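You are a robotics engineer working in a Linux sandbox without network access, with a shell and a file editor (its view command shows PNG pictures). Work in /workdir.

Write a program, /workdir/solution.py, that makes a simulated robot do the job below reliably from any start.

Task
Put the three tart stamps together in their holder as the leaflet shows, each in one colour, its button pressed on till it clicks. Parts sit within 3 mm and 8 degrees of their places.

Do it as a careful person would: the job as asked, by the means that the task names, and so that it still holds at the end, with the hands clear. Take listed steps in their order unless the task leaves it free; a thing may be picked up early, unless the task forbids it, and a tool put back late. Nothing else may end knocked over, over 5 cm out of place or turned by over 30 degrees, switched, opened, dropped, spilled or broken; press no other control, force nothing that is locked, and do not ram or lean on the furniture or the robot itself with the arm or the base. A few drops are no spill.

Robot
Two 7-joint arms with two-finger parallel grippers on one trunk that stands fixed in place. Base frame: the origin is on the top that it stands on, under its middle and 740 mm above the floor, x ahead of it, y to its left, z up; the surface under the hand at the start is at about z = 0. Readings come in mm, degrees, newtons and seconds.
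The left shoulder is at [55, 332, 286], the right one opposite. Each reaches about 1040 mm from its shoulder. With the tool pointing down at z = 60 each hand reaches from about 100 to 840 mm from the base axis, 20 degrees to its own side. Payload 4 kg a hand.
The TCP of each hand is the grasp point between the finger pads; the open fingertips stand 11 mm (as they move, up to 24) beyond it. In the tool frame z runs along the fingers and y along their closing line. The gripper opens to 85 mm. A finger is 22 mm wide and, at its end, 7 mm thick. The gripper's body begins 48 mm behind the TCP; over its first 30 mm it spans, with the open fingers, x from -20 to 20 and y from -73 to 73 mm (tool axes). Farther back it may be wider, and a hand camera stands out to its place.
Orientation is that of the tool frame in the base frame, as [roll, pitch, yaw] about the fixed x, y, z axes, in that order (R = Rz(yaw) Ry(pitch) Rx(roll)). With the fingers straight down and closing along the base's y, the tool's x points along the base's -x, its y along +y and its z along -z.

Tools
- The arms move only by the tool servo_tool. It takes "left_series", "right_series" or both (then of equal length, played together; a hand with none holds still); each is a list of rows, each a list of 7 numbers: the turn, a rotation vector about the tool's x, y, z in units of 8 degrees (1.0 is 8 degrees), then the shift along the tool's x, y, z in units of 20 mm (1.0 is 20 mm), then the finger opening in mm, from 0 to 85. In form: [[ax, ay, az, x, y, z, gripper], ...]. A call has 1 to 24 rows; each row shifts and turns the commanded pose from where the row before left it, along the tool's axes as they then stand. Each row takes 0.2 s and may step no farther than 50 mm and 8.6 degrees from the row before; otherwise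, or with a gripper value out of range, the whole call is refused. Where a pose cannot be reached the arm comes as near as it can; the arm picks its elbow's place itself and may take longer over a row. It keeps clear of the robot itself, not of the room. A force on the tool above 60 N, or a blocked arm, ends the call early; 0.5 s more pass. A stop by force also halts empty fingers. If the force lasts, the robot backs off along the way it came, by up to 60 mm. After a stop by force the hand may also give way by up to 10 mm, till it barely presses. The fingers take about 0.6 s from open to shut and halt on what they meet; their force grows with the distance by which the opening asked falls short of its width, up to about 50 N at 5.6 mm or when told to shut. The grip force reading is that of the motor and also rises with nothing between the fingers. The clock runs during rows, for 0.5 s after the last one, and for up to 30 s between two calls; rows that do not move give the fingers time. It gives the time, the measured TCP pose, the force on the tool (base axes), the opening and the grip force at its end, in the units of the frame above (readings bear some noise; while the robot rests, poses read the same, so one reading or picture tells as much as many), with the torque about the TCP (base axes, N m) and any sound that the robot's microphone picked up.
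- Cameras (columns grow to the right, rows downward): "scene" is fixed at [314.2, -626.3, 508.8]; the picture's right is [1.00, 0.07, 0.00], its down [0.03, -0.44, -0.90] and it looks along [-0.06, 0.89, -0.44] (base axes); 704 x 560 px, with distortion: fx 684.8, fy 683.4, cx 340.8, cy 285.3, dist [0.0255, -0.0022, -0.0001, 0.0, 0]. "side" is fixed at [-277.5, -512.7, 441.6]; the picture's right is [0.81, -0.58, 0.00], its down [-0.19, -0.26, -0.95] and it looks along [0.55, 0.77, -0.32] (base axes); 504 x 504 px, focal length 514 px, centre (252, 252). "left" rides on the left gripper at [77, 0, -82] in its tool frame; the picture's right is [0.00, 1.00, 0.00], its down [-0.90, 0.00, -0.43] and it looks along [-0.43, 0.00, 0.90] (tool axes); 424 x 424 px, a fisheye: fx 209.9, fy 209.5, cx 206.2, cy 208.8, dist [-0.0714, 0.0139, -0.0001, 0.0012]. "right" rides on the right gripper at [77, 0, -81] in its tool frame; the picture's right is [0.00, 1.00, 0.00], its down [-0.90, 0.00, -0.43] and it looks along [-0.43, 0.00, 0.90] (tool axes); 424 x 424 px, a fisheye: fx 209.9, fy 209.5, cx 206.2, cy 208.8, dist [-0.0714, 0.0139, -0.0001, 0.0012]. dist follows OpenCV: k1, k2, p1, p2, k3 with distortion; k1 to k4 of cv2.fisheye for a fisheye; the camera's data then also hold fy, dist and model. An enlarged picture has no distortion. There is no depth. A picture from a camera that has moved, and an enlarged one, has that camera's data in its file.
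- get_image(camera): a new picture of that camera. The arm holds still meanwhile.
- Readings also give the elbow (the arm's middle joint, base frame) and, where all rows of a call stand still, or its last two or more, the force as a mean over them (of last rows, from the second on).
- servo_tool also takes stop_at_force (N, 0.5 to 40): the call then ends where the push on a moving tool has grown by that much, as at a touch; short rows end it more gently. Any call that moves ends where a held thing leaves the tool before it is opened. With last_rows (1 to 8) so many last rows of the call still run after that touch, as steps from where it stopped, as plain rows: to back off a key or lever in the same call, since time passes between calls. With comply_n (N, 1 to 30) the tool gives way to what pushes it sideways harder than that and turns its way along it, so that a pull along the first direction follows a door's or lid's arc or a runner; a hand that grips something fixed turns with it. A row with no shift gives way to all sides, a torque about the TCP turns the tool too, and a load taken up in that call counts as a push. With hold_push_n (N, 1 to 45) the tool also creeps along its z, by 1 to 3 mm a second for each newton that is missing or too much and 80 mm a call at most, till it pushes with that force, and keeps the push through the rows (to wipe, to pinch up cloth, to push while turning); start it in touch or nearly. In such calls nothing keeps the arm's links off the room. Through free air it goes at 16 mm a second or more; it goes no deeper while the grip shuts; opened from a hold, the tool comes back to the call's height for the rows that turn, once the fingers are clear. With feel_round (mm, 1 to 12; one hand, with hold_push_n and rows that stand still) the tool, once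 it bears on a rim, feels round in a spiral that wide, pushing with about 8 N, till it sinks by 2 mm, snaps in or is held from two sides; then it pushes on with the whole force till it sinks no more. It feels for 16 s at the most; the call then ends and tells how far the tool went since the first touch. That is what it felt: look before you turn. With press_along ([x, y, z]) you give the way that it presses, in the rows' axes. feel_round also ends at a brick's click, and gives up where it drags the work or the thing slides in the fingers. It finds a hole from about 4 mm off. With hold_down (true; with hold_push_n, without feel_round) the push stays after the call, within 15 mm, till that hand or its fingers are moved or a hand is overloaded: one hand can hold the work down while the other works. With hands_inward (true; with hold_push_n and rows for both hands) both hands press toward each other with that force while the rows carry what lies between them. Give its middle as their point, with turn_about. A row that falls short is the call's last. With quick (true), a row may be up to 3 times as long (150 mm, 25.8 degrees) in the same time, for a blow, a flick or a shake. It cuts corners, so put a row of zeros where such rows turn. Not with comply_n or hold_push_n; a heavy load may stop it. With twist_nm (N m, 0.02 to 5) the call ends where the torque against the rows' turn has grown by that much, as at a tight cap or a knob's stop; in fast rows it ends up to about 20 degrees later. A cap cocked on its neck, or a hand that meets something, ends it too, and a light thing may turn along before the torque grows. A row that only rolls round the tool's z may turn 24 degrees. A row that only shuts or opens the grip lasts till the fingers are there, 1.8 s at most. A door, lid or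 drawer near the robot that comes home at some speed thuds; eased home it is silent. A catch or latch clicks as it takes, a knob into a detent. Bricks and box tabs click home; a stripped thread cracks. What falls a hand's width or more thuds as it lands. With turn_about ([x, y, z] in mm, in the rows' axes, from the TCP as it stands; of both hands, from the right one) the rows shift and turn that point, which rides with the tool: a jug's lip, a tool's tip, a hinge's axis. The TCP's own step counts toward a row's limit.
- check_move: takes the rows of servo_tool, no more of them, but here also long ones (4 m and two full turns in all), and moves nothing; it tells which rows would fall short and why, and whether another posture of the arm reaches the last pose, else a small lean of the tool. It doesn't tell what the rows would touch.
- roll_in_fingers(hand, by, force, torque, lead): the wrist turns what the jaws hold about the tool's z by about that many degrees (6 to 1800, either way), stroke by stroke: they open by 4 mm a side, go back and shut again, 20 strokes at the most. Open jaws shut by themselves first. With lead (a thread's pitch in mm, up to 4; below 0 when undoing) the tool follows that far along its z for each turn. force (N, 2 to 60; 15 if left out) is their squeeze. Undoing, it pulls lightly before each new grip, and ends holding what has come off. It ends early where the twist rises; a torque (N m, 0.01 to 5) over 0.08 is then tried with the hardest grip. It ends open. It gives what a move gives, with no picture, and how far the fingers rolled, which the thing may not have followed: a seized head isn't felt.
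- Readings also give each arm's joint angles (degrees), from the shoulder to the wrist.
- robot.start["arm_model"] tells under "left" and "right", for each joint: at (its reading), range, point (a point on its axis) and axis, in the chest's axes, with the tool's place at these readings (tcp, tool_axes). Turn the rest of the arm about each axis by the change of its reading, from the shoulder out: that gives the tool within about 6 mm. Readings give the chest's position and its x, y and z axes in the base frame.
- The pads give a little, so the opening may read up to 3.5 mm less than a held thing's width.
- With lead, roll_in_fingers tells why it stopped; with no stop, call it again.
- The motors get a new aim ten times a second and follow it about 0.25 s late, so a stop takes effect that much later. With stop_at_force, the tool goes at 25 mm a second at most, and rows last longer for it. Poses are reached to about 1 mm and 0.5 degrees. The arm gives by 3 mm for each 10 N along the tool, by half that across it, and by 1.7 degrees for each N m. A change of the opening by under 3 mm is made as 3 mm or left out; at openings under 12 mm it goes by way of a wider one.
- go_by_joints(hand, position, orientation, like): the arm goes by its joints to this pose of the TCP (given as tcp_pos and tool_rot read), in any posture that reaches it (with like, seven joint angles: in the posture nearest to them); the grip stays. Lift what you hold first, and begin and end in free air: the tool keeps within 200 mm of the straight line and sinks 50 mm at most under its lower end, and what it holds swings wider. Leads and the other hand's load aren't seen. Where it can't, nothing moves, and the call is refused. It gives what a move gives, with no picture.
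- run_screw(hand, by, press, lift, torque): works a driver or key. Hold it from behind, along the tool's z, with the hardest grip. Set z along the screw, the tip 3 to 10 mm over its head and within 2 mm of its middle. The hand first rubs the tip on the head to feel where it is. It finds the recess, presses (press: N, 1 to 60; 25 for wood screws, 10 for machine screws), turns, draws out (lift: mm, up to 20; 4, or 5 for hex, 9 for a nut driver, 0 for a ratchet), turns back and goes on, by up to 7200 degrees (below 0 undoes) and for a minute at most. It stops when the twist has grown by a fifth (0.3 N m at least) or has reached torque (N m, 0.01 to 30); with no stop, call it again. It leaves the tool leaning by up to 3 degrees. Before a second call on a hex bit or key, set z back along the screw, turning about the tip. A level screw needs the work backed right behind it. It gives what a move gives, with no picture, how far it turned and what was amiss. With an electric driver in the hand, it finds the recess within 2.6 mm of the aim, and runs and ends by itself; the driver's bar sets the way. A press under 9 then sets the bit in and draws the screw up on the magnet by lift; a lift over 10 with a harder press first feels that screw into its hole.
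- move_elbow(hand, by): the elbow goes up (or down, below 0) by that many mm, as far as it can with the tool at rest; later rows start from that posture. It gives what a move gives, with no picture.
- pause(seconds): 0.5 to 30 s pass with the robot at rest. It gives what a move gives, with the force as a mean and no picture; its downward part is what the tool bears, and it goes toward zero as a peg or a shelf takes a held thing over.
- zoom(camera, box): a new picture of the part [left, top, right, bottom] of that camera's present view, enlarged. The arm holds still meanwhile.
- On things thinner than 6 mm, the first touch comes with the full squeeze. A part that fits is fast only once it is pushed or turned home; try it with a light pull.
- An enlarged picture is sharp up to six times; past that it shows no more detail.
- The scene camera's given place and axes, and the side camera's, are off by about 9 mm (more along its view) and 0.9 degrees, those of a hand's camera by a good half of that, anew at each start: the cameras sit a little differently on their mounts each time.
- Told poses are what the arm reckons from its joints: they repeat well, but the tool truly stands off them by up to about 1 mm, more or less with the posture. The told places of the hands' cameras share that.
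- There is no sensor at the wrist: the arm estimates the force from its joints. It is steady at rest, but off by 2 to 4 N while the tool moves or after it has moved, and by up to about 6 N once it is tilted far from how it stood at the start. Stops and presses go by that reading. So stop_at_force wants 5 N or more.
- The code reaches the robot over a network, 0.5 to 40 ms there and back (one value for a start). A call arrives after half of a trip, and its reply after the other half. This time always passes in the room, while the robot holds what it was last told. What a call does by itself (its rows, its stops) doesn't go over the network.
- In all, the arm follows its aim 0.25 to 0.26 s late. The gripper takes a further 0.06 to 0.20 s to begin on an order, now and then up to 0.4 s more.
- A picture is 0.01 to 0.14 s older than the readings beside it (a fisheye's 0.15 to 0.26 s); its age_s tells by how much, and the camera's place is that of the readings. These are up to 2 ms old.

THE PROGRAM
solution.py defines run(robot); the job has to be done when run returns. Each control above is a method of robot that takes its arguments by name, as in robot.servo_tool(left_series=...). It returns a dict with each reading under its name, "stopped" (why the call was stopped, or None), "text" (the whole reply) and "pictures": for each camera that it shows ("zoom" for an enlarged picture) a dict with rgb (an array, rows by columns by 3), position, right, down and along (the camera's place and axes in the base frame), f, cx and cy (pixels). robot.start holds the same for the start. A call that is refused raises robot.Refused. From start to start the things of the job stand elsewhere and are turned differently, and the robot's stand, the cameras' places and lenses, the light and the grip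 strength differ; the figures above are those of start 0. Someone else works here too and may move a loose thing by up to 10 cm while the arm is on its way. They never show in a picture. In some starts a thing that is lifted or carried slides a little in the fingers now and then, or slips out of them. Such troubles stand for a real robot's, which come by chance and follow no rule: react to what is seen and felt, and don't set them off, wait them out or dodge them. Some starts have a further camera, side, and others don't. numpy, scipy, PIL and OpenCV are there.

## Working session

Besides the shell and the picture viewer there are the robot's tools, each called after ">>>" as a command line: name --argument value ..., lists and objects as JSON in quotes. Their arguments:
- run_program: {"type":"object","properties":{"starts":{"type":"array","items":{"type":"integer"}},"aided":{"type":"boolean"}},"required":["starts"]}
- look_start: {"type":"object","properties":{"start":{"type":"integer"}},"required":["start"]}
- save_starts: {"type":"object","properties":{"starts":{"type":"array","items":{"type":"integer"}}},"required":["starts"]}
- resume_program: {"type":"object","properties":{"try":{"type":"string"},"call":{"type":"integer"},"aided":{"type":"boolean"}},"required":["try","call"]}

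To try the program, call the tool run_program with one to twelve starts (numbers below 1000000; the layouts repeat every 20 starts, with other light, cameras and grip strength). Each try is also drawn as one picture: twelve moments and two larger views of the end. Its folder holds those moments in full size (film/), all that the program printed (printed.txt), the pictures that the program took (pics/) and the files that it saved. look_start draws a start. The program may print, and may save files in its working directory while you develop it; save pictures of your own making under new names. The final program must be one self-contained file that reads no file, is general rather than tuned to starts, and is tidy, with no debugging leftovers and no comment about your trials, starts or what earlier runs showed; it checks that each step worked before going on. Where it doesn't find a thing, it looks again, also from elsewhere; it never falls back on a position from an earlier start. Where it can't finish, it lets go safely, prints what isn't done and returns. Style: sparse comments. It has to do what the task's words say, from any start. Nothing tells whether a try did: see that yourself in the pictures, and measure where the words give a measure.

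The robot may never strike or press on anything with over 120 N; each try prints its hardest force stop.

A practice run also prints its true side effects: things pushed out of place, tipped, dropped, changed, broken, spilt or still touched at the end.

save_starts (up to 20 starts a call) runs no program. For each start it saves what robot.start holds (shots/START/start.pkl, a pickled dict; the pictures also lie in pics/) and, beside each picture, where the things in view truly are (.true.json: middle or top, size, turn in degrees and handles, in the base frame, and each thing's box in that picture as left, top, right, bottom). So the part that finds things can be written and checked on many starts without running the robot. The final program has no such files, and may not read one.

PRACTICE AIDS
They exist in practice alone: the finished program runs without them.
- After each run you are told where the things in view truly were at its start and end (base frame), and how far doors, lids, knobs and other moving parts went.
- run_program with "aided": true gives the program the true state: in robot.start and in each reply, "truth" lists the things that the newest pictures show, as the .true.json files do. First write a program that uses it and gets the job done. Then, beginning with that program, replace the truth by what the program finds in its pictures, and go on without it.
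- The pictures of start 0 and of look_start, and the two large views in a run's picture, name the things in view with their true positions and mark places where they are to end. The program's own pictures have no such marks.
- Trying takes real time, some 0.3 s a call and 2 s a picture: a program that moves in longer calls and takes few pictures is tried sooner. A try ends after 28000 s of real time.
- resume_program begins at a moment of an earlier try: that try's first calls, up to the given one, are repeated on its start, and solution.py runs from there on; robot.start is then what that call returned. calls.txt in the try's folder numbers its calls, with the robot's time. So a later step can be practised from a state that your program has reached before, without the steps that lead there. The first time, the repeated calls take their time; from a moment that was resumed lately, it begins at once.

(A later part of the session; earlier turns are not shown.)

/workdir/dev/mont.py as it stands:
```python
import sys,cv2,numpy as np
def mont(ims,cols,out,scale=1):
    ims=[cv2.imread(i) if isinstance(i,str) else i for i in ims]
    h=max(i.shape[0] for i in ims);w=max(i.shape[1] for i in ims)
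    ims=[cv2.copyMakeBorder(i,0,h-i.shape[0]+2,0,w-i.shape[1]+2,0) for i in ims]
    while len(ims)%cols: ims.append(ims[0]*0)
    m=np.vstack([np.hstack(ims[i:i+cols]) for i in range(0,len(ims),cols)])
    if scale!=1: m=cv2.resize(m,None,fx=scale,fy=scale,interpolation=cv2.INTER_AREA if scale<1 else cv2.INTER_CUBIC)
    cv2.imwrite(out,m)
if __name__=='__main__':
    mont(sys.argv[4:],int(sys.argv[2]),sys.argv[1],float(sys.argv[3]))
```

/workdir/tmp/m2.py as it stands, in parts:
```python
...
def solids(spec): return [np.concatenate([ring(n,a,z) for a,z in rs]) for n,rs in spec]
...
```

View /workdir/tmp/a.png

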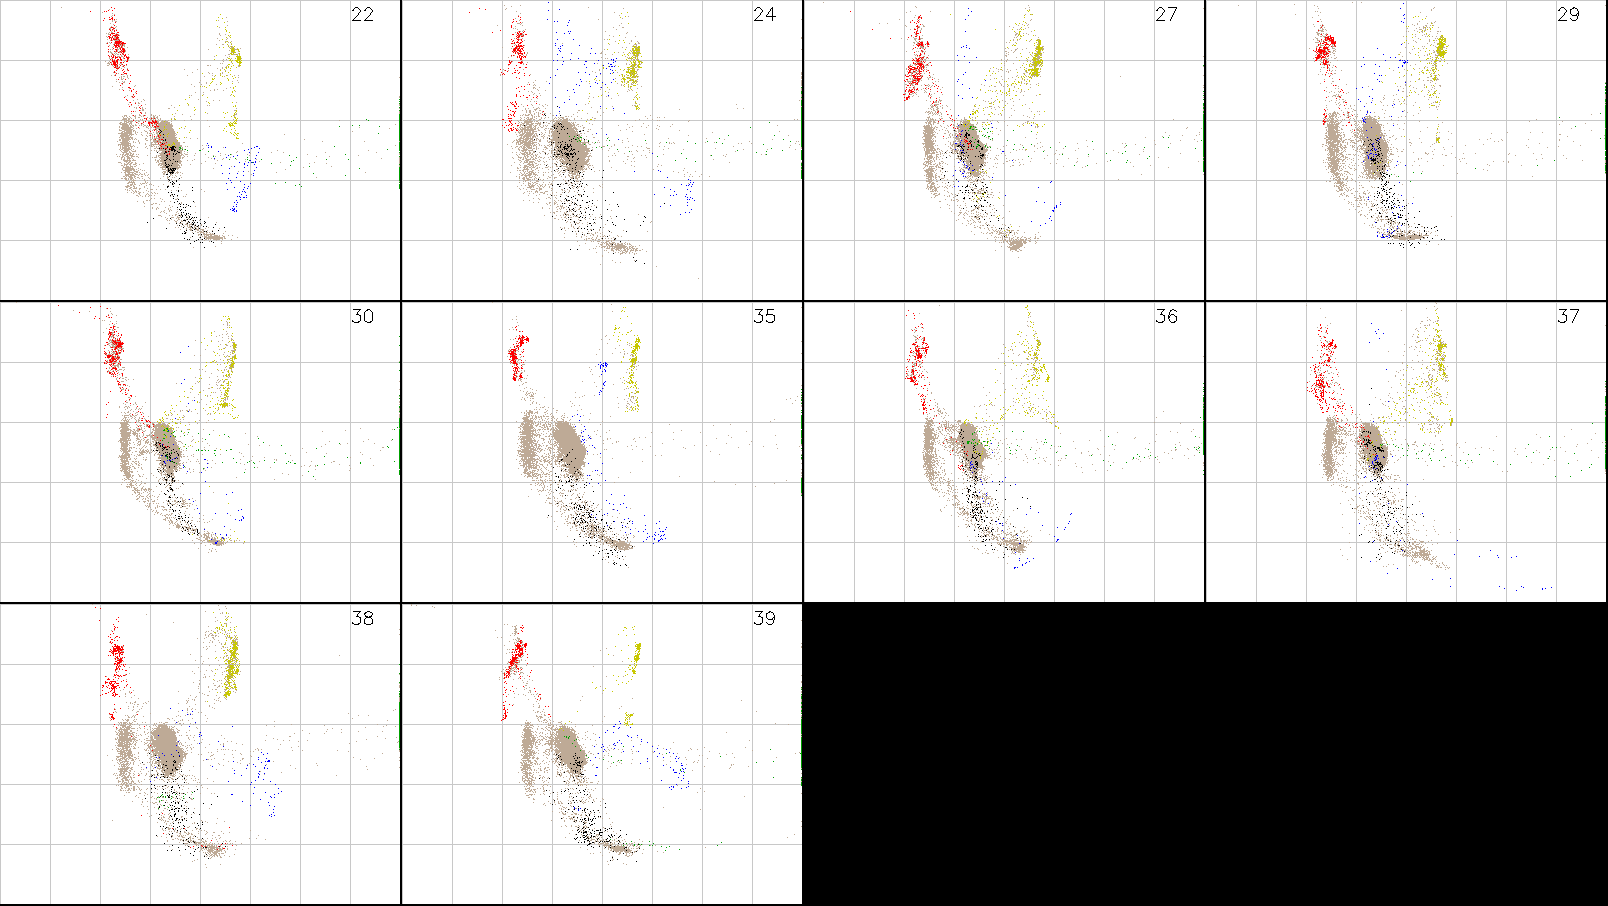

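```bash
mkdir -p /workdir/src && cd /workdir && cat > src/a_geometry.py <<'E'
"""Assembles the three tart stamps in their holder, with the right arm and its hand camera."""
from collections import namedtuple
from functools import cached_property, lru_cache

import cv2
import numpy as np
from scipy.ndimage import map_coordinates
from scipy.spatial.transform import Rotation

# Lengths are in mm, angles in degrees, poses are 4 x 4 matrices.
SIDES = {'yellow': 0, 'green': 4, 'orange': 6, 'steel': 0}
STATIONS = {'yellow': 72, 'green': 0, 'orange': -72}
STEPS = ('plunger', 'shell', 'spring', 'button')

# A body is convex: (has the stamp's shape, profile of (half width, height)).
Kind = namedtuple('Kind', 'bodies width grip_height seat')
KINDS = {
    'plunger': Kind(((True, ((17.8, 0), (17.8, 6.6), (17, 7.4))), (False, ((4, 7.4), (4, 60))),
                     (False, ((3, 60), (3, 67.5), (1.8, 69)))), 8, 43, 12),
    'shell': Kind(((True, ((21.5, 0), (21.5, 25.3), (20, 26.8))), (False, ((9, 26.8), (9, 34)))), 43, 17, 16),
    'spring': Kind(((False, ((7, 0), (7, 22))),), 13.6, 13, 50),
    'button': Kind(((False, ((8, 0), (8, 10))), (False, ((14, 10), (14, 18.5), (11.2, 20.5)))), 27.8, 14, 72.5),
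}


def rot(axes, angles):
    return Rotation.from_euler(axes, angles, degrees=True).as_matrix()


def frame(position=(0, 0, 0), turn=np.eye(3)):
    pose = np.eye(4)
    pose[:3, :3], pose[:3, 3] = turn, position
    return pose


def nudge(shift, turn=(0, 0, 0)):
    return frame(shift, Rotation.from_rotvec(turn, degrees=True).as_matrix())


def inverse(pose):
    return frame(-pose[:3, 3] @ pose[:3, :3], pose[:3, :3].T)


def apply(pose, points):
    return np.asarray(points, float) @ pose[:3, :3].T + pose[:3, 3]


def raised(pose, by):
    return frame((0, 0, by)) @ pose


def wrapped(angle, period=360):
    return (angle + period / 2) % period - period / 2


def azimuth(vector):
    return np.degrees(np.arctan2(vector[1], vector[0]))


def tool(position, heading, lean):
    """The camera stands toward heading; a lean points the fingers that way too."""
    return frame(position, rot('z', heading) @ rot('y', -lean) @ np.diag([1., -1, -1]))


def heading_of(pose):
    return wrapped(azimuth(pose[:3, 1]) + 30) + 60


def lean_of(pose):
    return np.degrees(np.arctan2(pose[2, 0], -pose[2, 2]))


def ring(sides, half_width, height):
    angles = (np.arange(sides or 36) + .5) * 2 * np.pi / (sides or 36)
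    radius = half_width / np.cos(np.pi / sides) if sides else half_width
    return np.c_[radius * np.cos(angles), radius * np.sin(angles), np.full(len(angles), height)]


def corners(low, high):
    return np.array([[x, y, z] for x in (low[0], high[0]) for y in (low[1], high[1]) for z in (low[2], high[2])])


def resampled(line, spacing):
    line = np.array(line, float)
    along = np.r_[0, np.cumsum(np.linalg.norm(np.diff(line, axis=0), axis=1))]
    at = np.union1d(np.arange(0, along[-1], spacing), along)
    return np.stack([np.interp(at, along, column) for column in line.T], 1)


@lru_cache(None)
def solids_of(kind, colour):
    return [np.vstack([ring(SIDES[colour] * shaped, *point) for point in profile])
            for shaped, profile in KINDS[kind].bodies]


@lru_cache(None)
def surface_of(kind, colour):
    points = []
    for shaped, profile in KINDS[kind].bodies:
        for point in resampled([(1, profile[0][1]), *profile, (1, profile[-1][1])], 6):
            loop = ring(SIDES[colour] * shaped, *point)
            points.append(resampled([*loop, loop[0]], 5) if len(loop) < 36 else loop[::2 if point[0] > 5 else 6])
    return np.vstack(points)


FRAMES = [np.vstack([ring(SIDES[colour], 26, z) for z in (12, 16)]) + [0, y, 0] for colour, y in STATIONS.items()]
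BOARD = corners((-36, -112.5, 0), (36, 112.5, 12))


class Part:
    def __init__(self, kind, colour, pose, score=1.):
        self.kind, self.colour, self.pose, self.score = kind, colour, pose, score
        self.solids = solids_of(kind, colour)

    def __str__(self):
        return f'{self.colour} {self.kind}'

    @property
    def placed(self):
        return [apply(self.pose, solid) for solid in self.solids]

    @property
    def middle(self):
        return apply(self.pose, (0, 0, self.solids[-1][:, 2].max() / 2))

    @property
    def sides(self):
        return SIDES[self.colour] if self.kind in ('plunger', 'shell') else 0


def fingertip(opening):
    return np.interp(opening, (0, 14, 27, 43, 60, 85), (24.3, 24.3, 23.7, 22.2, 19.2, 11.2))


def hand_boxes(opening):
    """The hand as boxes (low corner, high corner) in the tool frame."""
    tip, half = fingertip(opening), opening / 2
    finger = np.array([[(-11, half, tip - 15), (11, half + 8, tip)], [(-11, half, tip - 40), (11, half + 18, tip - 11)],
                       [(-15, half, -50), (15, min(half + 32, 73), tip - 36)]])
    other = np.sort(finger * (1, -1, 1), axis=1)
    body = [[(-20, -73, -88), (20, 73, -45)], [(-38, -38, -145), (38, 38, -88)], [(-54, -22, -118), (-28, 22, -78)],
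            [(30, -17, -118), (99, 17, -78)], [(30, -46, -162), (80, 46, -118)], [(-46, -46, -356), (46, 46, -145)]]
    return np.concatenate([finger, other, body])
E
cat > src/b_vision.py <<'E'


class Eye:
    """The hand camera: its place on the tool, and what is learnt of its error and colour cast."""

    def __init__(self, picture, tool_pose):
        self.lens = picture
        self.mount = inverse(tool_pose) @ self.place(picture)
        self.error = np.eye(4)
        self.gains = np.ones(3)

    @staticmethod
    def place(picture):
        axes = np.c_[picture['right'], picture['down'], picture['along']]
        return frame(picture['position'], Rotation.from_matrix(axes).as_matrix())

    def box(self, tool_pose, points):
        seen = apply(inverse(tool_pose @ self.mount @ self.error), points)
        off_axis = np.hypot(seen[:, 0], seen[:, 1]) + 1e-9
        angle = np.arctan2(off_axis, seen[:, 2])
        angle = angle * np.polyval([*self.lens['dist'][::-1], 1], angle ** 2)
        pixels = seen[:, :2] * (angle / off_axis)[:, None] * self.lens['f'] + (self.lens['cx'], self.lens['cy'])
        centre, half = (pixels.max(0) + pixels.min(0)) / 2, np.maximum(np.ptp(pixels, axis=0) / 2, 30)
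        return np.clip([*centre - half, *centre + half], 0, len(self.lens['rgb'])).astype(int).tolist()

    def balance(self, shots):
        """Scales the colours so that the table's wood has its usual one."""
        grid = np.mgrid[100:420:6, -100:380:6, 0:1].reshape(3, -1).T
        colours = np.vstack([shot.sample(shot.rgb, grid)[shot.sees(grid)] for shot in shots]) + 1.
        self.gains = np.array([1.22, 1, .73]) / np.median(colours / colours[:, 1:2], 0)


class Shot:
    """An enlarged picture of the hand camera."""

    def __init__(self, picture, eye, opening):
        self.rgb, self.eye, self.opening = picture['rgb'], eye, opening
        self.focal, self.centre = picture['f'], np.array([picture['cx'], picture['cy']])
        self.told = eye.place(picture)
        self.tool = self.told @ inverse(eye.mount)
        self.size = np.array(self.rgb.shape[1::-1])

    @property
    def camera(self):
        return self.told @ self.eye.error

    def pixels(self, seen):
        return seen[..., :2] / np.maximum(seen[..., 2:], 1) * self.focal + self.centre

    def project(self, points):
        return self.pixels(apply(inverse(self.camera), points))

    def scale(self, point):
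        return self.focal / apply(inverse(self.camera), point)[2]

    def on_level(self, pixel, height):
        ray = self.camera[:3, :3] @ np.r_[(pixel - self.centre) / self.focal, 1]
        return self.camera[:3, 3] + ray * (height - self.camera[2, 3]) / min(ray[2], -.05)

    def inside(self, pixels, margin=0):
        return ((pixels >= margin) & (pixels <= self.size - 1 - margin)).all(-1)

    def lookup(self, image, pixels):
        at = np.clip(np.round(pixels), 0, self.size - 1).astype(int)
        return image[at[..., 1], at[..., 0]]

    def sample(self, image, points):
        return self.lookup(image, self.project(points))

    def sees(self, points):
        pixels = self.project(points)
        return self.inside(pixels) & ~self.lookup(self.hand, pixels)

    def silhouette(self, solids, grow=0):
        mask = np.zeros(self.rgb.shape[:2], np.uint8)
        for solid in solids:
            hull = cv2.convexHull(np.round(np.clip(self.project(solid), -2e4, 2e4) * 8).astype(np.int32))
            cv2.fillConvexPoly(mask, hull, 1, shift=3)
        return grown(mask, grow)

    @cached_property
    def hand(self):
        boxes = hand_boxes(self.opening)[:7]
        return self.silhouette([apply(self.tool, corners(low - 1.5, high + 1.5)) for low, high in boxes])

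    @cached_property
    def masks(self):
        image = cv2.GaussianBlur(self.rgb.astype(np.float32), (0, 0), .8) * self.eye.gains
        red, green, blue = image.transpose(2, 0, 1)
        hue = np.degrees(np.arctan2(3 ** .5 * (green - blue), 2 * red - green - blue))
        value, chroma = image.max(2), np.ptp(image, axis=2)
        saturation = chroma / (value + 1)
        masks = {
            'yellow': (hue > 40.5) & (hue < 66) & (saturation > .4) & (value > 35),
            'green': (hue > 78) & (hue < 165) & (saturation > .2) & (value > 20),
            'orange': (hue > 5) & (hue < 26.5) & ((saturation > .58) | (chroma > 98)) & (value > 35),
            'wood': (hue > 26.5) & (hue < 42) & (saturation > .26) & (saturation < .6) & (value > 35),
            'white': (saturation < .2) & (value > .8 * np.median(value)),
        }
        coloured = masks['yellow'] | masks['green'] | masks['orange']
        masks['wood'] &= ~coloured
        masks['steel'] = ((saturation < .27) | (value < 35)) & ~coloured
        return masks


def grown(mask, by):
    disc = cv2.getStructuringElement(cv2.MORPH_ELLIPSE, (2 * int(round(abs(by))) + 1,) * 2)
    return (cv2.dilate if by > 0 else cv2.erode)(mask.astype(np.uint8), disc) > 0


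def distance_field(mask):
    mask = mask.astype(np.uint8)
    return np.where(mask, .5 - cv2.distanceTransform(mask, cv2.DIST_L2, 0),
                    cv2.distanceTransform(1 - mask, cv2.DIST_L2, 0) - .5)


def outline(shot, solids, pose, hidden):
    """Points of the solids that lie on their visible outline, with the solids at pose before the camera."""
    flat = [shot.pixels(apply(pose, solid)).astype(np.float32) for solid in solids]
    hulls = [cv2.convexHull(pixels, returnPoints=False).ravel() for pixels in flat]
    found = []
    for solid, pixels, hull in zip(solids, flat, hulls):
        loop = np.r_[hull, hull[0]]
        along = np.r_[0, np.cumsum(np.linalg.norm(np.diff(pixels[loop], axis=0), axis=1))]
        at = np.arange(0, along[-1], max(2, along[-1] / 150))
        points = np.stack([np.interp(at, along, column) for column in solid[loop].T], 1)
        spots = shot.pixels(apply(pose, points))
        keep = shot.inside(spots, 2) & ~shot.lookup(hidden, spots)
        for other, rim in zip(flat, hulls):
            if other is not pixels:
                edges = np.roll(other[rim], -1, 0) - other[rim]
                normals = edges[:, ::-1] * (1, -1) / (np.linalg.norm(edges, axis=1)[:, None] + 1e-9)
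                keep &= ((spots[:, None] - other[rim]) * normals).sum(2).max(1) > 1
        found.append(points[keep])
    return np.vstack(found)


def fit(solids, place, spread, views, reach=8):
    """Fits the solids' outline to masks. place(x, shot) gives their pose before the camera, spread the
    likely size of each x, and a view is (shot, mask, hidden). Gives x and the share of outline that agrees."""
    fields = [distance_field(mask) for _, mask, _ in views]
    spread = np.r_[spread, .4]
    x = np.zeros(len(spread))

    def misses(x, outlines):
        return np.concatenate([
            map_coordinates(field, shot.pixels(apply(place(x[:-1], shot), points)).T[::-1], order=1, mode='nearest')
            for (shot, _, _), field, points in zip(views, fields, outlines)]) - x[-1]

    for scale in np.geomspace(reach, 1.5, 7):
        outlines = [outline(shot, solids, place(x[:-1], shot), hidden) for shot, _, hidden in views]
        if sum(map(len, outlines)) < 12:
            return x[:-1], 0.
        for _ in range(2):
            miss = misses(x, outlines)
            slopes = np.stack([(misses(x + step, outlines) - miss) / .05 for step in np.eye(len(x)) * .05], 1)
            weighted = slopes.T / (1 + (miss / scale) ** 2) ** 2 / (2 * scale ** 2)
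            x = x - np.linalg.solve(weighted @ slopes + np.diag(spread ** -2.), weighted @ miss + x / spread ** 2)
    shot = views[0][0]
    allowed = max(1.3, .5 * shot.focal / place(x[:-1], shot)[2, 3])
    return x[:-1], float(np.mean(np.abs(misses(x, outlines)) < allowed))


def find_holder(shots):
    """Matches the three white frames against the shots, laid flat at the frames' height."""
    pitch, start = 2, np.array([0, -200])
    grid = np.mgrid[start[0]:600:pitch, start[1]:500:pitch, 16:17].transpose(1, 2, 3, 0)[:, :, 0]
    seen = np.array([shot.sees(grid) for shot in shots])
    white = np.array([shot.sample(shot.masks['white'], grid) for shot in shots])
    plan = ((white & seen).sum(0) / np.maximum(seen.sum(0), 1)).astype(np.float32)
    best = (0, None)
    for yaw in range(-180, 180, 4):
        pattern = np.zeros((121, 121), np.float32)
        for colour, y in STATIONS.items():
            loop = (ring(SIDES[colour], 22.3, 0) + [0, y, 0]) @ rot('z', yaw).T
            cv2.polylines(pattern, [np.round((loop[:, 1::-1] / pitch + 60) * 8).astype(np.int32)], True, 1, 3, shift=3)
        near = grown(pattern > 0, 5) & (pattern == 0)
        pattern = pattern / pattern.sum() - (near / near.sum()).astype(np.float32)
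        _, score, _, (column, row) = cv2.minMaxLoc(cv2.filter2D(plan, -1, pattern, borderType=cv2.BORDER_CONSTANT))
        if score > best[0]:
            best = (score, frame(grid[row, column] * (1, 1, 0), rot('z', yaw)))
    return best[1] if best[0] > .35 else None


def part_mask(shot, part):
    mask = shot.masks[part.colour]
    if part.kind != 'spring':
        return mask
    # The coil is open, so its outline is the hull of the grey round its place.
    scale = shot.scale(part.middle)
    near = mask & ~shot.hand & shot.silhouette(part.placed, 4.5 * scale)
    near = grown(grown(near, -1), 1) if scale > 2.5 else near
    hull = np.zeros(mask.shape, np.uint8)
    if near.any():
        cv2.fillConvexPoly(hull, cv2.convexHull(np.argwhere(near)[:, ::-1].astype(np.int32)), 1)
    return hull > 0


def refined(part, shot, hidden=False, spread=(4, 4, 10)):
    """The part, slid and turned on its support until it fits the shot."""
    pivot = frame(part.middle)

    def pose(x):
        return pivot @ nudge((x[0], x[1], 0), (0, 0, x[2])) @ inverse(pivot) @ part.pose

    views = [(shot, part_mask(shot, part), shot.hand | hidden)]
    x, score = fit(part.solids, lambda x, shot: inverse(shot.camera) @ pose(x), spread, views,
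                   3 * shot.scale(part.middle) + 2)
    return Part(part.kind, part.colour, pose(x), score)


def overlap(first, second):
    return (first & second).sum() / max((first | second).sum(), 1)


def find_parts(shot):
    """Loose parts that the shot shows whole, on the wood."""
    found = []
    for colour in SIDES:
        mask = shot.masks[colour] & ~shot.hand
        if colour == 'steel':
            mask = grown(grown(mask, 2), -2)
        count, labels, stats, centres = cv2.connectedComponentsWithStats(mask.astype(np.uint8))
        for label in range(1, count):
            scale = shot.scale(shot.on_level(centres[label], 12))
            if not 50 < stats[label, cv2.CC_STAT_AREA] / scale ** 2 < (600 if colour == 'steel' else 4500):
                continue
            blob = labels == label
            around = grown(blob, 6 * scale) & ~grown(blob, 3 * scale)
            if not shot.inside(np.argwhere(blob)[:, ::-1], 1).all() or shot.masks['wood'][around].mean() < .5:
                continue
            part = best_match(shot, blob, colour)
            if part.score > .6:
                found.append(part)
    return found


def best_match(shot, blob, colour):
    rim = max(cv2.findContours(blob.astype(np.uint8), cv2.RETR_EXTERNAL, cv2.CHAIN_APPROX_SIMPLE)[0], key=len)
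    filled = cv2.fillPoly(np.zeros(blob.shape, np.uint8), [cv2.convexHull(rim) if colour == 'steel' else rim], 1) > 0
    centre = np.argwhere(filled).mean(0)[::-1]
    matches = []
    for kind in ('spring',) if colour == 'steel' else ('plunger', 'shell', 'button'):
        guesses = []
        sides = Part(kind, colour, None).sides
        for yaw in np.arange(0, 360 / sides, 15) if sides else (0,):
            part = Part(kind, colour, frame(shot.on_level(centre, 12) * (1, 1, 0), rot('z', yaw)))
            drawn = shot.silhouette(part.placed)
            if drawn.any():
                middle = np.argwhere(drawn).mean(0)[::-1]
                part.pose = frame(shot.on_level(centre, 12) - shot.on_level(middle, 12)) @ part.pose
            guesses.append((overlap(shot.silhouette(part.placed), filled), part))
        score, part = max(guesses, key=lambda guess: guess[0])
        if score > .5:
            part = refined(part, shot)
        drawn = shot.silhouette(part.placed)
        part.score = overlap(drawn, filled)
        if kind == 'button':
            part.score -= 3 * (filled & ~blob).sum() / filled.sum()
        matches.append(part)
    return max(matches, key=lambda part: part.score)
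E
cat > tmp/t1.py <<'E'
import sys,glob,pickle,time; sys.path.insert(0,'dev')
exec(open('src/a_geometry.py').read()+open('src/b_vision.py').read())
from mont import mont
np.set_printoptions(precision=1,suppress=True,linewidth=170)
def load(D,pat='[ABCD]?'):
    V=[pickle.load(open(f,'rb')) for f in sorted(glob.glob(D+f'/{pat}.pkl'))]
    eye=Eye(V[0],V[0]['tool']); S=[Shot(v,eye,v['width']) for v in V]; return eye,S
def paint(s):
    im=np.zeros_like(s.rgb)
    for k,c in (('wood',(60,80,100)),('steel',(255,120,0)),('white',(255,255,255)),('yellow',(0,255,255)),('green',(0,200,0)),('orange',(0,90,255))): im[s.masks[k]]=c
    im[s.hand]//=2
    return im
if __name__=='__main__':
  ims=[]
  for st in [22,24,27,29,30,35,36,37,38,39]:
    D=f'runs/010_start{st}'; eye,S=load(D); T=pickle.load(open(D+'/truth.pkl','rb'))
    t0=time.time(); eye.balance(S); H=find_holder(S); t1=time.time()
    P=[p for s in S for p in find_parts(s)]
    print(st,'holder',H[:2,3],round(azimuth(H[:3,0])),'%.1f %.1f s'%(t1-t0,time.time()-t1),end=' | ')
    used=set()
    for t in T:
        w=t['name'].split()
        if w[-1] not in KINDS: continue
        m=[p for p in P if p.kind==w[-1] and p.colour in(w[0],'steel') and np.linalg.norm(p.pose[:2,3]-t['centre'][:2])<15]; used|={id(p) for p in m}
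        print(w[0][0]+w[-1][:2],len(m),'%.2f'%max([p.score for p in m]+[0]),end=', ')
    print('\n     false:',[(str(p),p.pose[:2,3].round().tolist(),round(float(p.score),2)) for p in P if id(p) not in used])
    if st in(22,24,37,36): ims+=[paint(s) for s in S]
  mont(ims,8,'tmp/a.png',.55)
E
python3 tmp/t1.py
```

```text
22 holder [292. 138.] 0 1.1 1.2 s | ypl 2 0.92, ysh 2 0.95, ssp 2 0.84, gpl 2 0.98, gsh 2 0.97, ssp 3 0.85, opl 1 0.93, osh 1 0.94, ssp 2 0.89, ybu 2 0.95, gbu 3 0.99, obu 3 0.95, 
     false: [('steel spring', [300.0, -121.0], 0.73), ('steel spring', [334.0, -143.0], 0.62), ('steel spring', [368.0, -150.0], 0.6), ('orange plunger', [164.0, 142.0], 0.94), ('orange shell', [111.0, 60.0], 0.93)]
24 holder [306. 188.] 0 1.0 1.0 s | ypl 3 0.96, ysh 2 0.96, ssp 2 0.73, gpl 2 0.94, gsh 4 0.97, ssp 3 0.86, opl 2 0.96, osh 2 0.98, ssp 3 0.81, ybu 2 0.97, gbu 5 0.98, obu 2 0.96, 
     false: [('steel spring', [310.0, -75.0], 0.67)]
27 holder [306. 144.] 0 0.8 1.0 s | ypl 3 0.96, ysh 1 0.97, ssp 2 0.81, gpl 2 0.97, gsh 2 0.98, ssp 2 0.80, opl 4 0.97, osh 2 0.98, ssp 2 0.75, ybu 5 0.97, gbu 3 0.94, obu 2 0.95, 
     false: [('steel spring', [378.0, -141.0], 0.61)]
29 holder [252. 186.] 0 0.8 1.0 s | ypl 3 0.93, ysh 2 0.95, ssp 2 0.83, gpl 2 0.97, gsh 2 0.98, ssp 2 0.79, opl 2 0.96, osh 3 0.97, ssp 4 0.78, ybu 2 0.95, gbu 2 0.96, obu 2 0.98, 
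     false: [('steel spring', [285.0, -128.0], 0.61)]
30 holder [250.  98.] 0 0.8 0.9 s | ypl 3 0.93, ysh 1 0.96, ssp 2 0.82, gpl 3 0.97, gsh 2 0.98, ssp 2 0.87, opl 2 0.95, osh 3 0.95, ssp 1 0.86, ybu 2 0.96, gbu 3 0.98, obu 2 0.94, 
     false: [('steel spring', [353.0, 131.0], 0.78)]
35 holder [202. 192.] 0 0.7 0.7 s | ypl 2 0.95, ysh 2 0.95, ssp 3 0.81, gpl 2 0.95, gsh 2 0.97, ssp 2 0.78, opl 2 0.93, osh 1 0.84, ssp 2 0.78, ybu 1 0.95, gbu 1 0.93, obu 2 0.96, 
     false: []
36 holder [250.  98.] 0 0.7 0.8 s | ypl 3 0.96, ysh 1 0.97, ssp 3 0.84, gpl 2 0.96, gsh 2 0.96, ssp 2 0.80, opl 3 0.97, osh 2 0.98, ssp 3 0.80, ybu 1 0.91, gbu 3 0.94, obu 1 0.98, 
     false: []
37 holder [244.  92.] 0 0.8 0.9 s | ypl 3 0.97, ysh 2 0.98, ssp 1 0.79, gpl 2 0.94, gsh 3 0.98, ssp 3 0.77, opl 2 0.98, osh 1 0.98, ssp 5 0.79, ybu 2 0.97, gbu 2 0.91, obu 2 0.96, 
     false: [('steel spring', [422.0, -214.0], 0.67)]
38 holder [298. 144.] 0 0.8 1.0 s | ypl 3 0.96, ysh 3 0.97, ssp 2 0.85, gpl 2 0.97, gsh 3 0.98, ssp 2 0.84, opl 2 0.97, osh 2 0.98, ssp 2 0.81, ybu 2 0.95, gbu 3 0.98, obu 2 0.97, 
     false: [('steel spring', [303.0, -116.0], 0.77)]
39 holder [298. 138.] 0 0.8 0.9 s | ypl 1 0.98, ysh 1 0.98, ssp 4 0.81, gpl 2 0.98, gsh 3 0.96, ssp 2 0.84, opl 2 0.97, osh 2 0.98, ssp 3 0.78, ybu 2 0.96, gbu 3 0.94, obu 3 0.96, 
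     false: []
```

View /workdir/tmp/a.png

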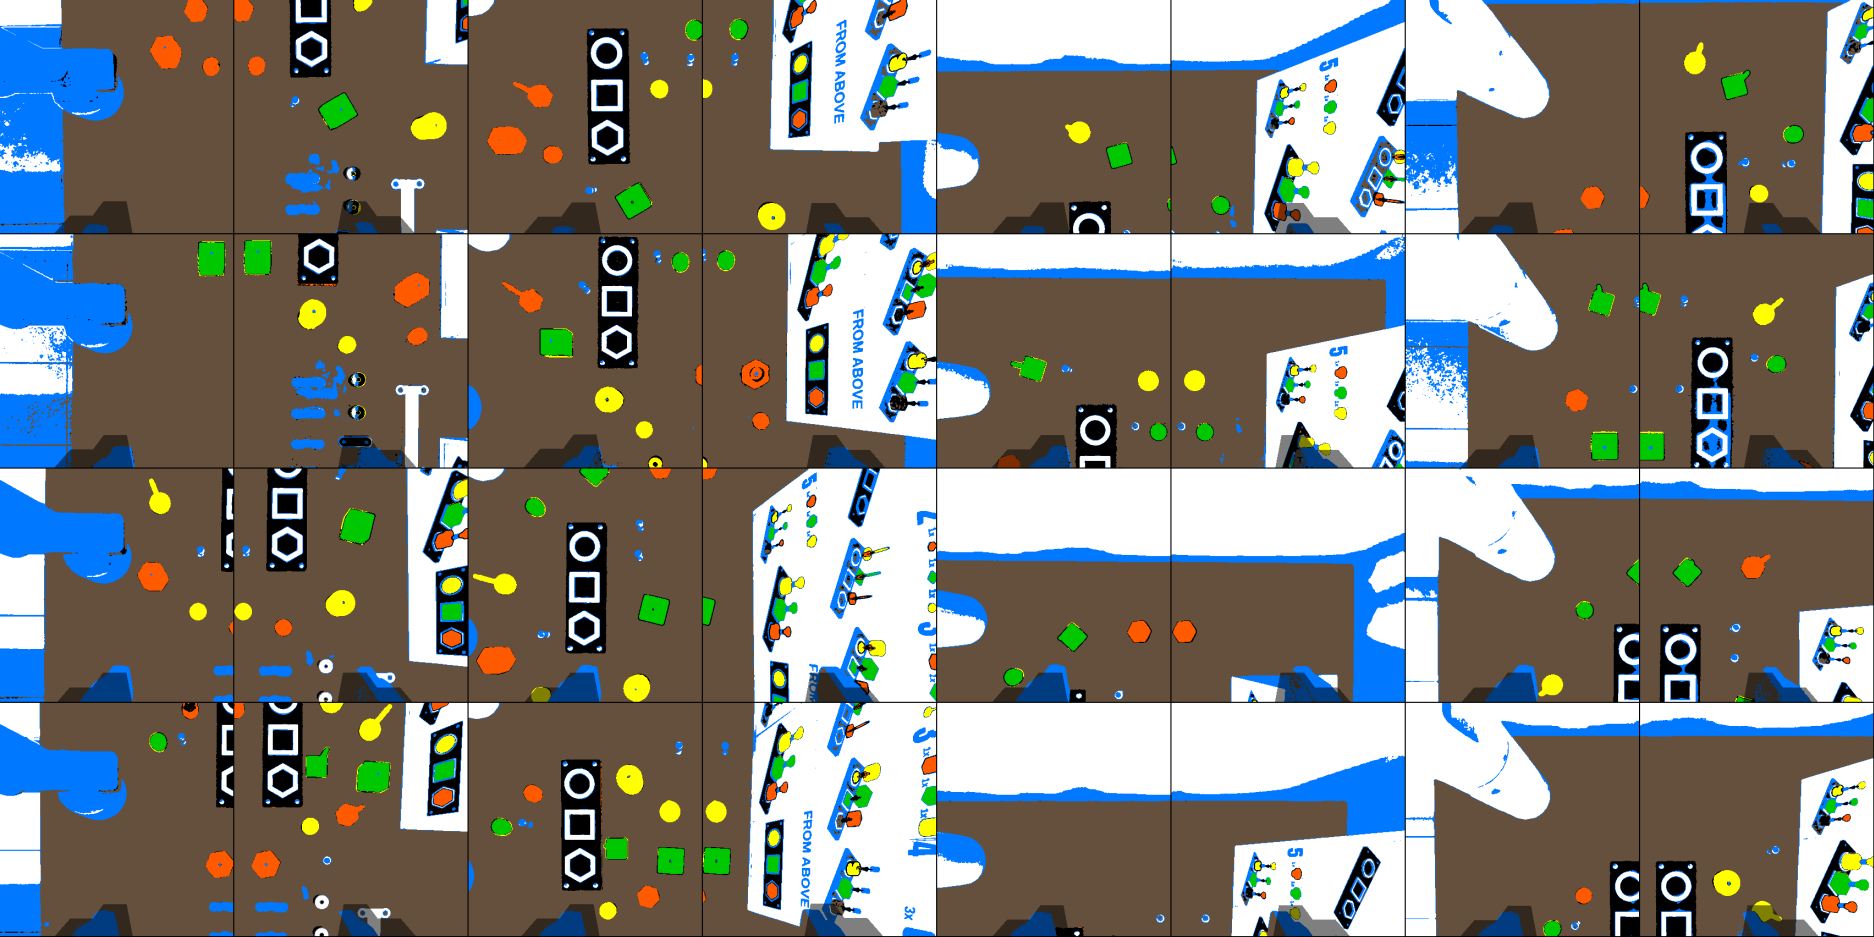

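```bash
cd /workdir && ls src tmp runs && wc -l src/* && python3 - <<'E'
import sys; sys.path.insert(0,'tmp')
from t1 import *
ims=[]
for st in [22,24,27,29,30,35,36,37,38,39]:
    D=f'runs/010_start{st}'; eye,S=load(D); eye.balance(S)
    row=[]
    for s in S:
        for p in find_parts(s):
            if p.kind=='spring':
                u,v=s.project(p.middle).astype(int); c=np.pad(s.rgb,((24,24),(24,24),(0,0)))[v:v+48,u:u+48,::-1]
                c=cv2.resize(c,None,fx=3,fy=3,interpolation=cv2.INTER_CUBIC); cv2.putText(c,'%d %.2f'%(st,p.score),(2,12),0,.45,(255,0,0)); ims.append(c)
mont(ims,12,'tmp/a.png')
E
```

```text
runs:
002_start0
003_start0
004_start0
005_start0
006_start0
007_start0
008_start0
009_start20
009_start33
010_start22
010_start24
010_start27
010_start29
010_start30
010_start35
010_start36
010_start37
010_start38
010_start39

src:
a_geometry.py
b_vision.py

tmp:
a.png
b.png
c.png
cal0.npy
cal1.npy
col.py
d.png
f_gsh.png
f_obu.png
f_ypl.png
lay.png
lay.py
m1.py
m2.py
m3.py
sc0.png
sc12.png
sc18.png
sc6.png
st.py
t1.py
  143 src/a_geometry.py
  261 src/b_vision.py
  404 total
```

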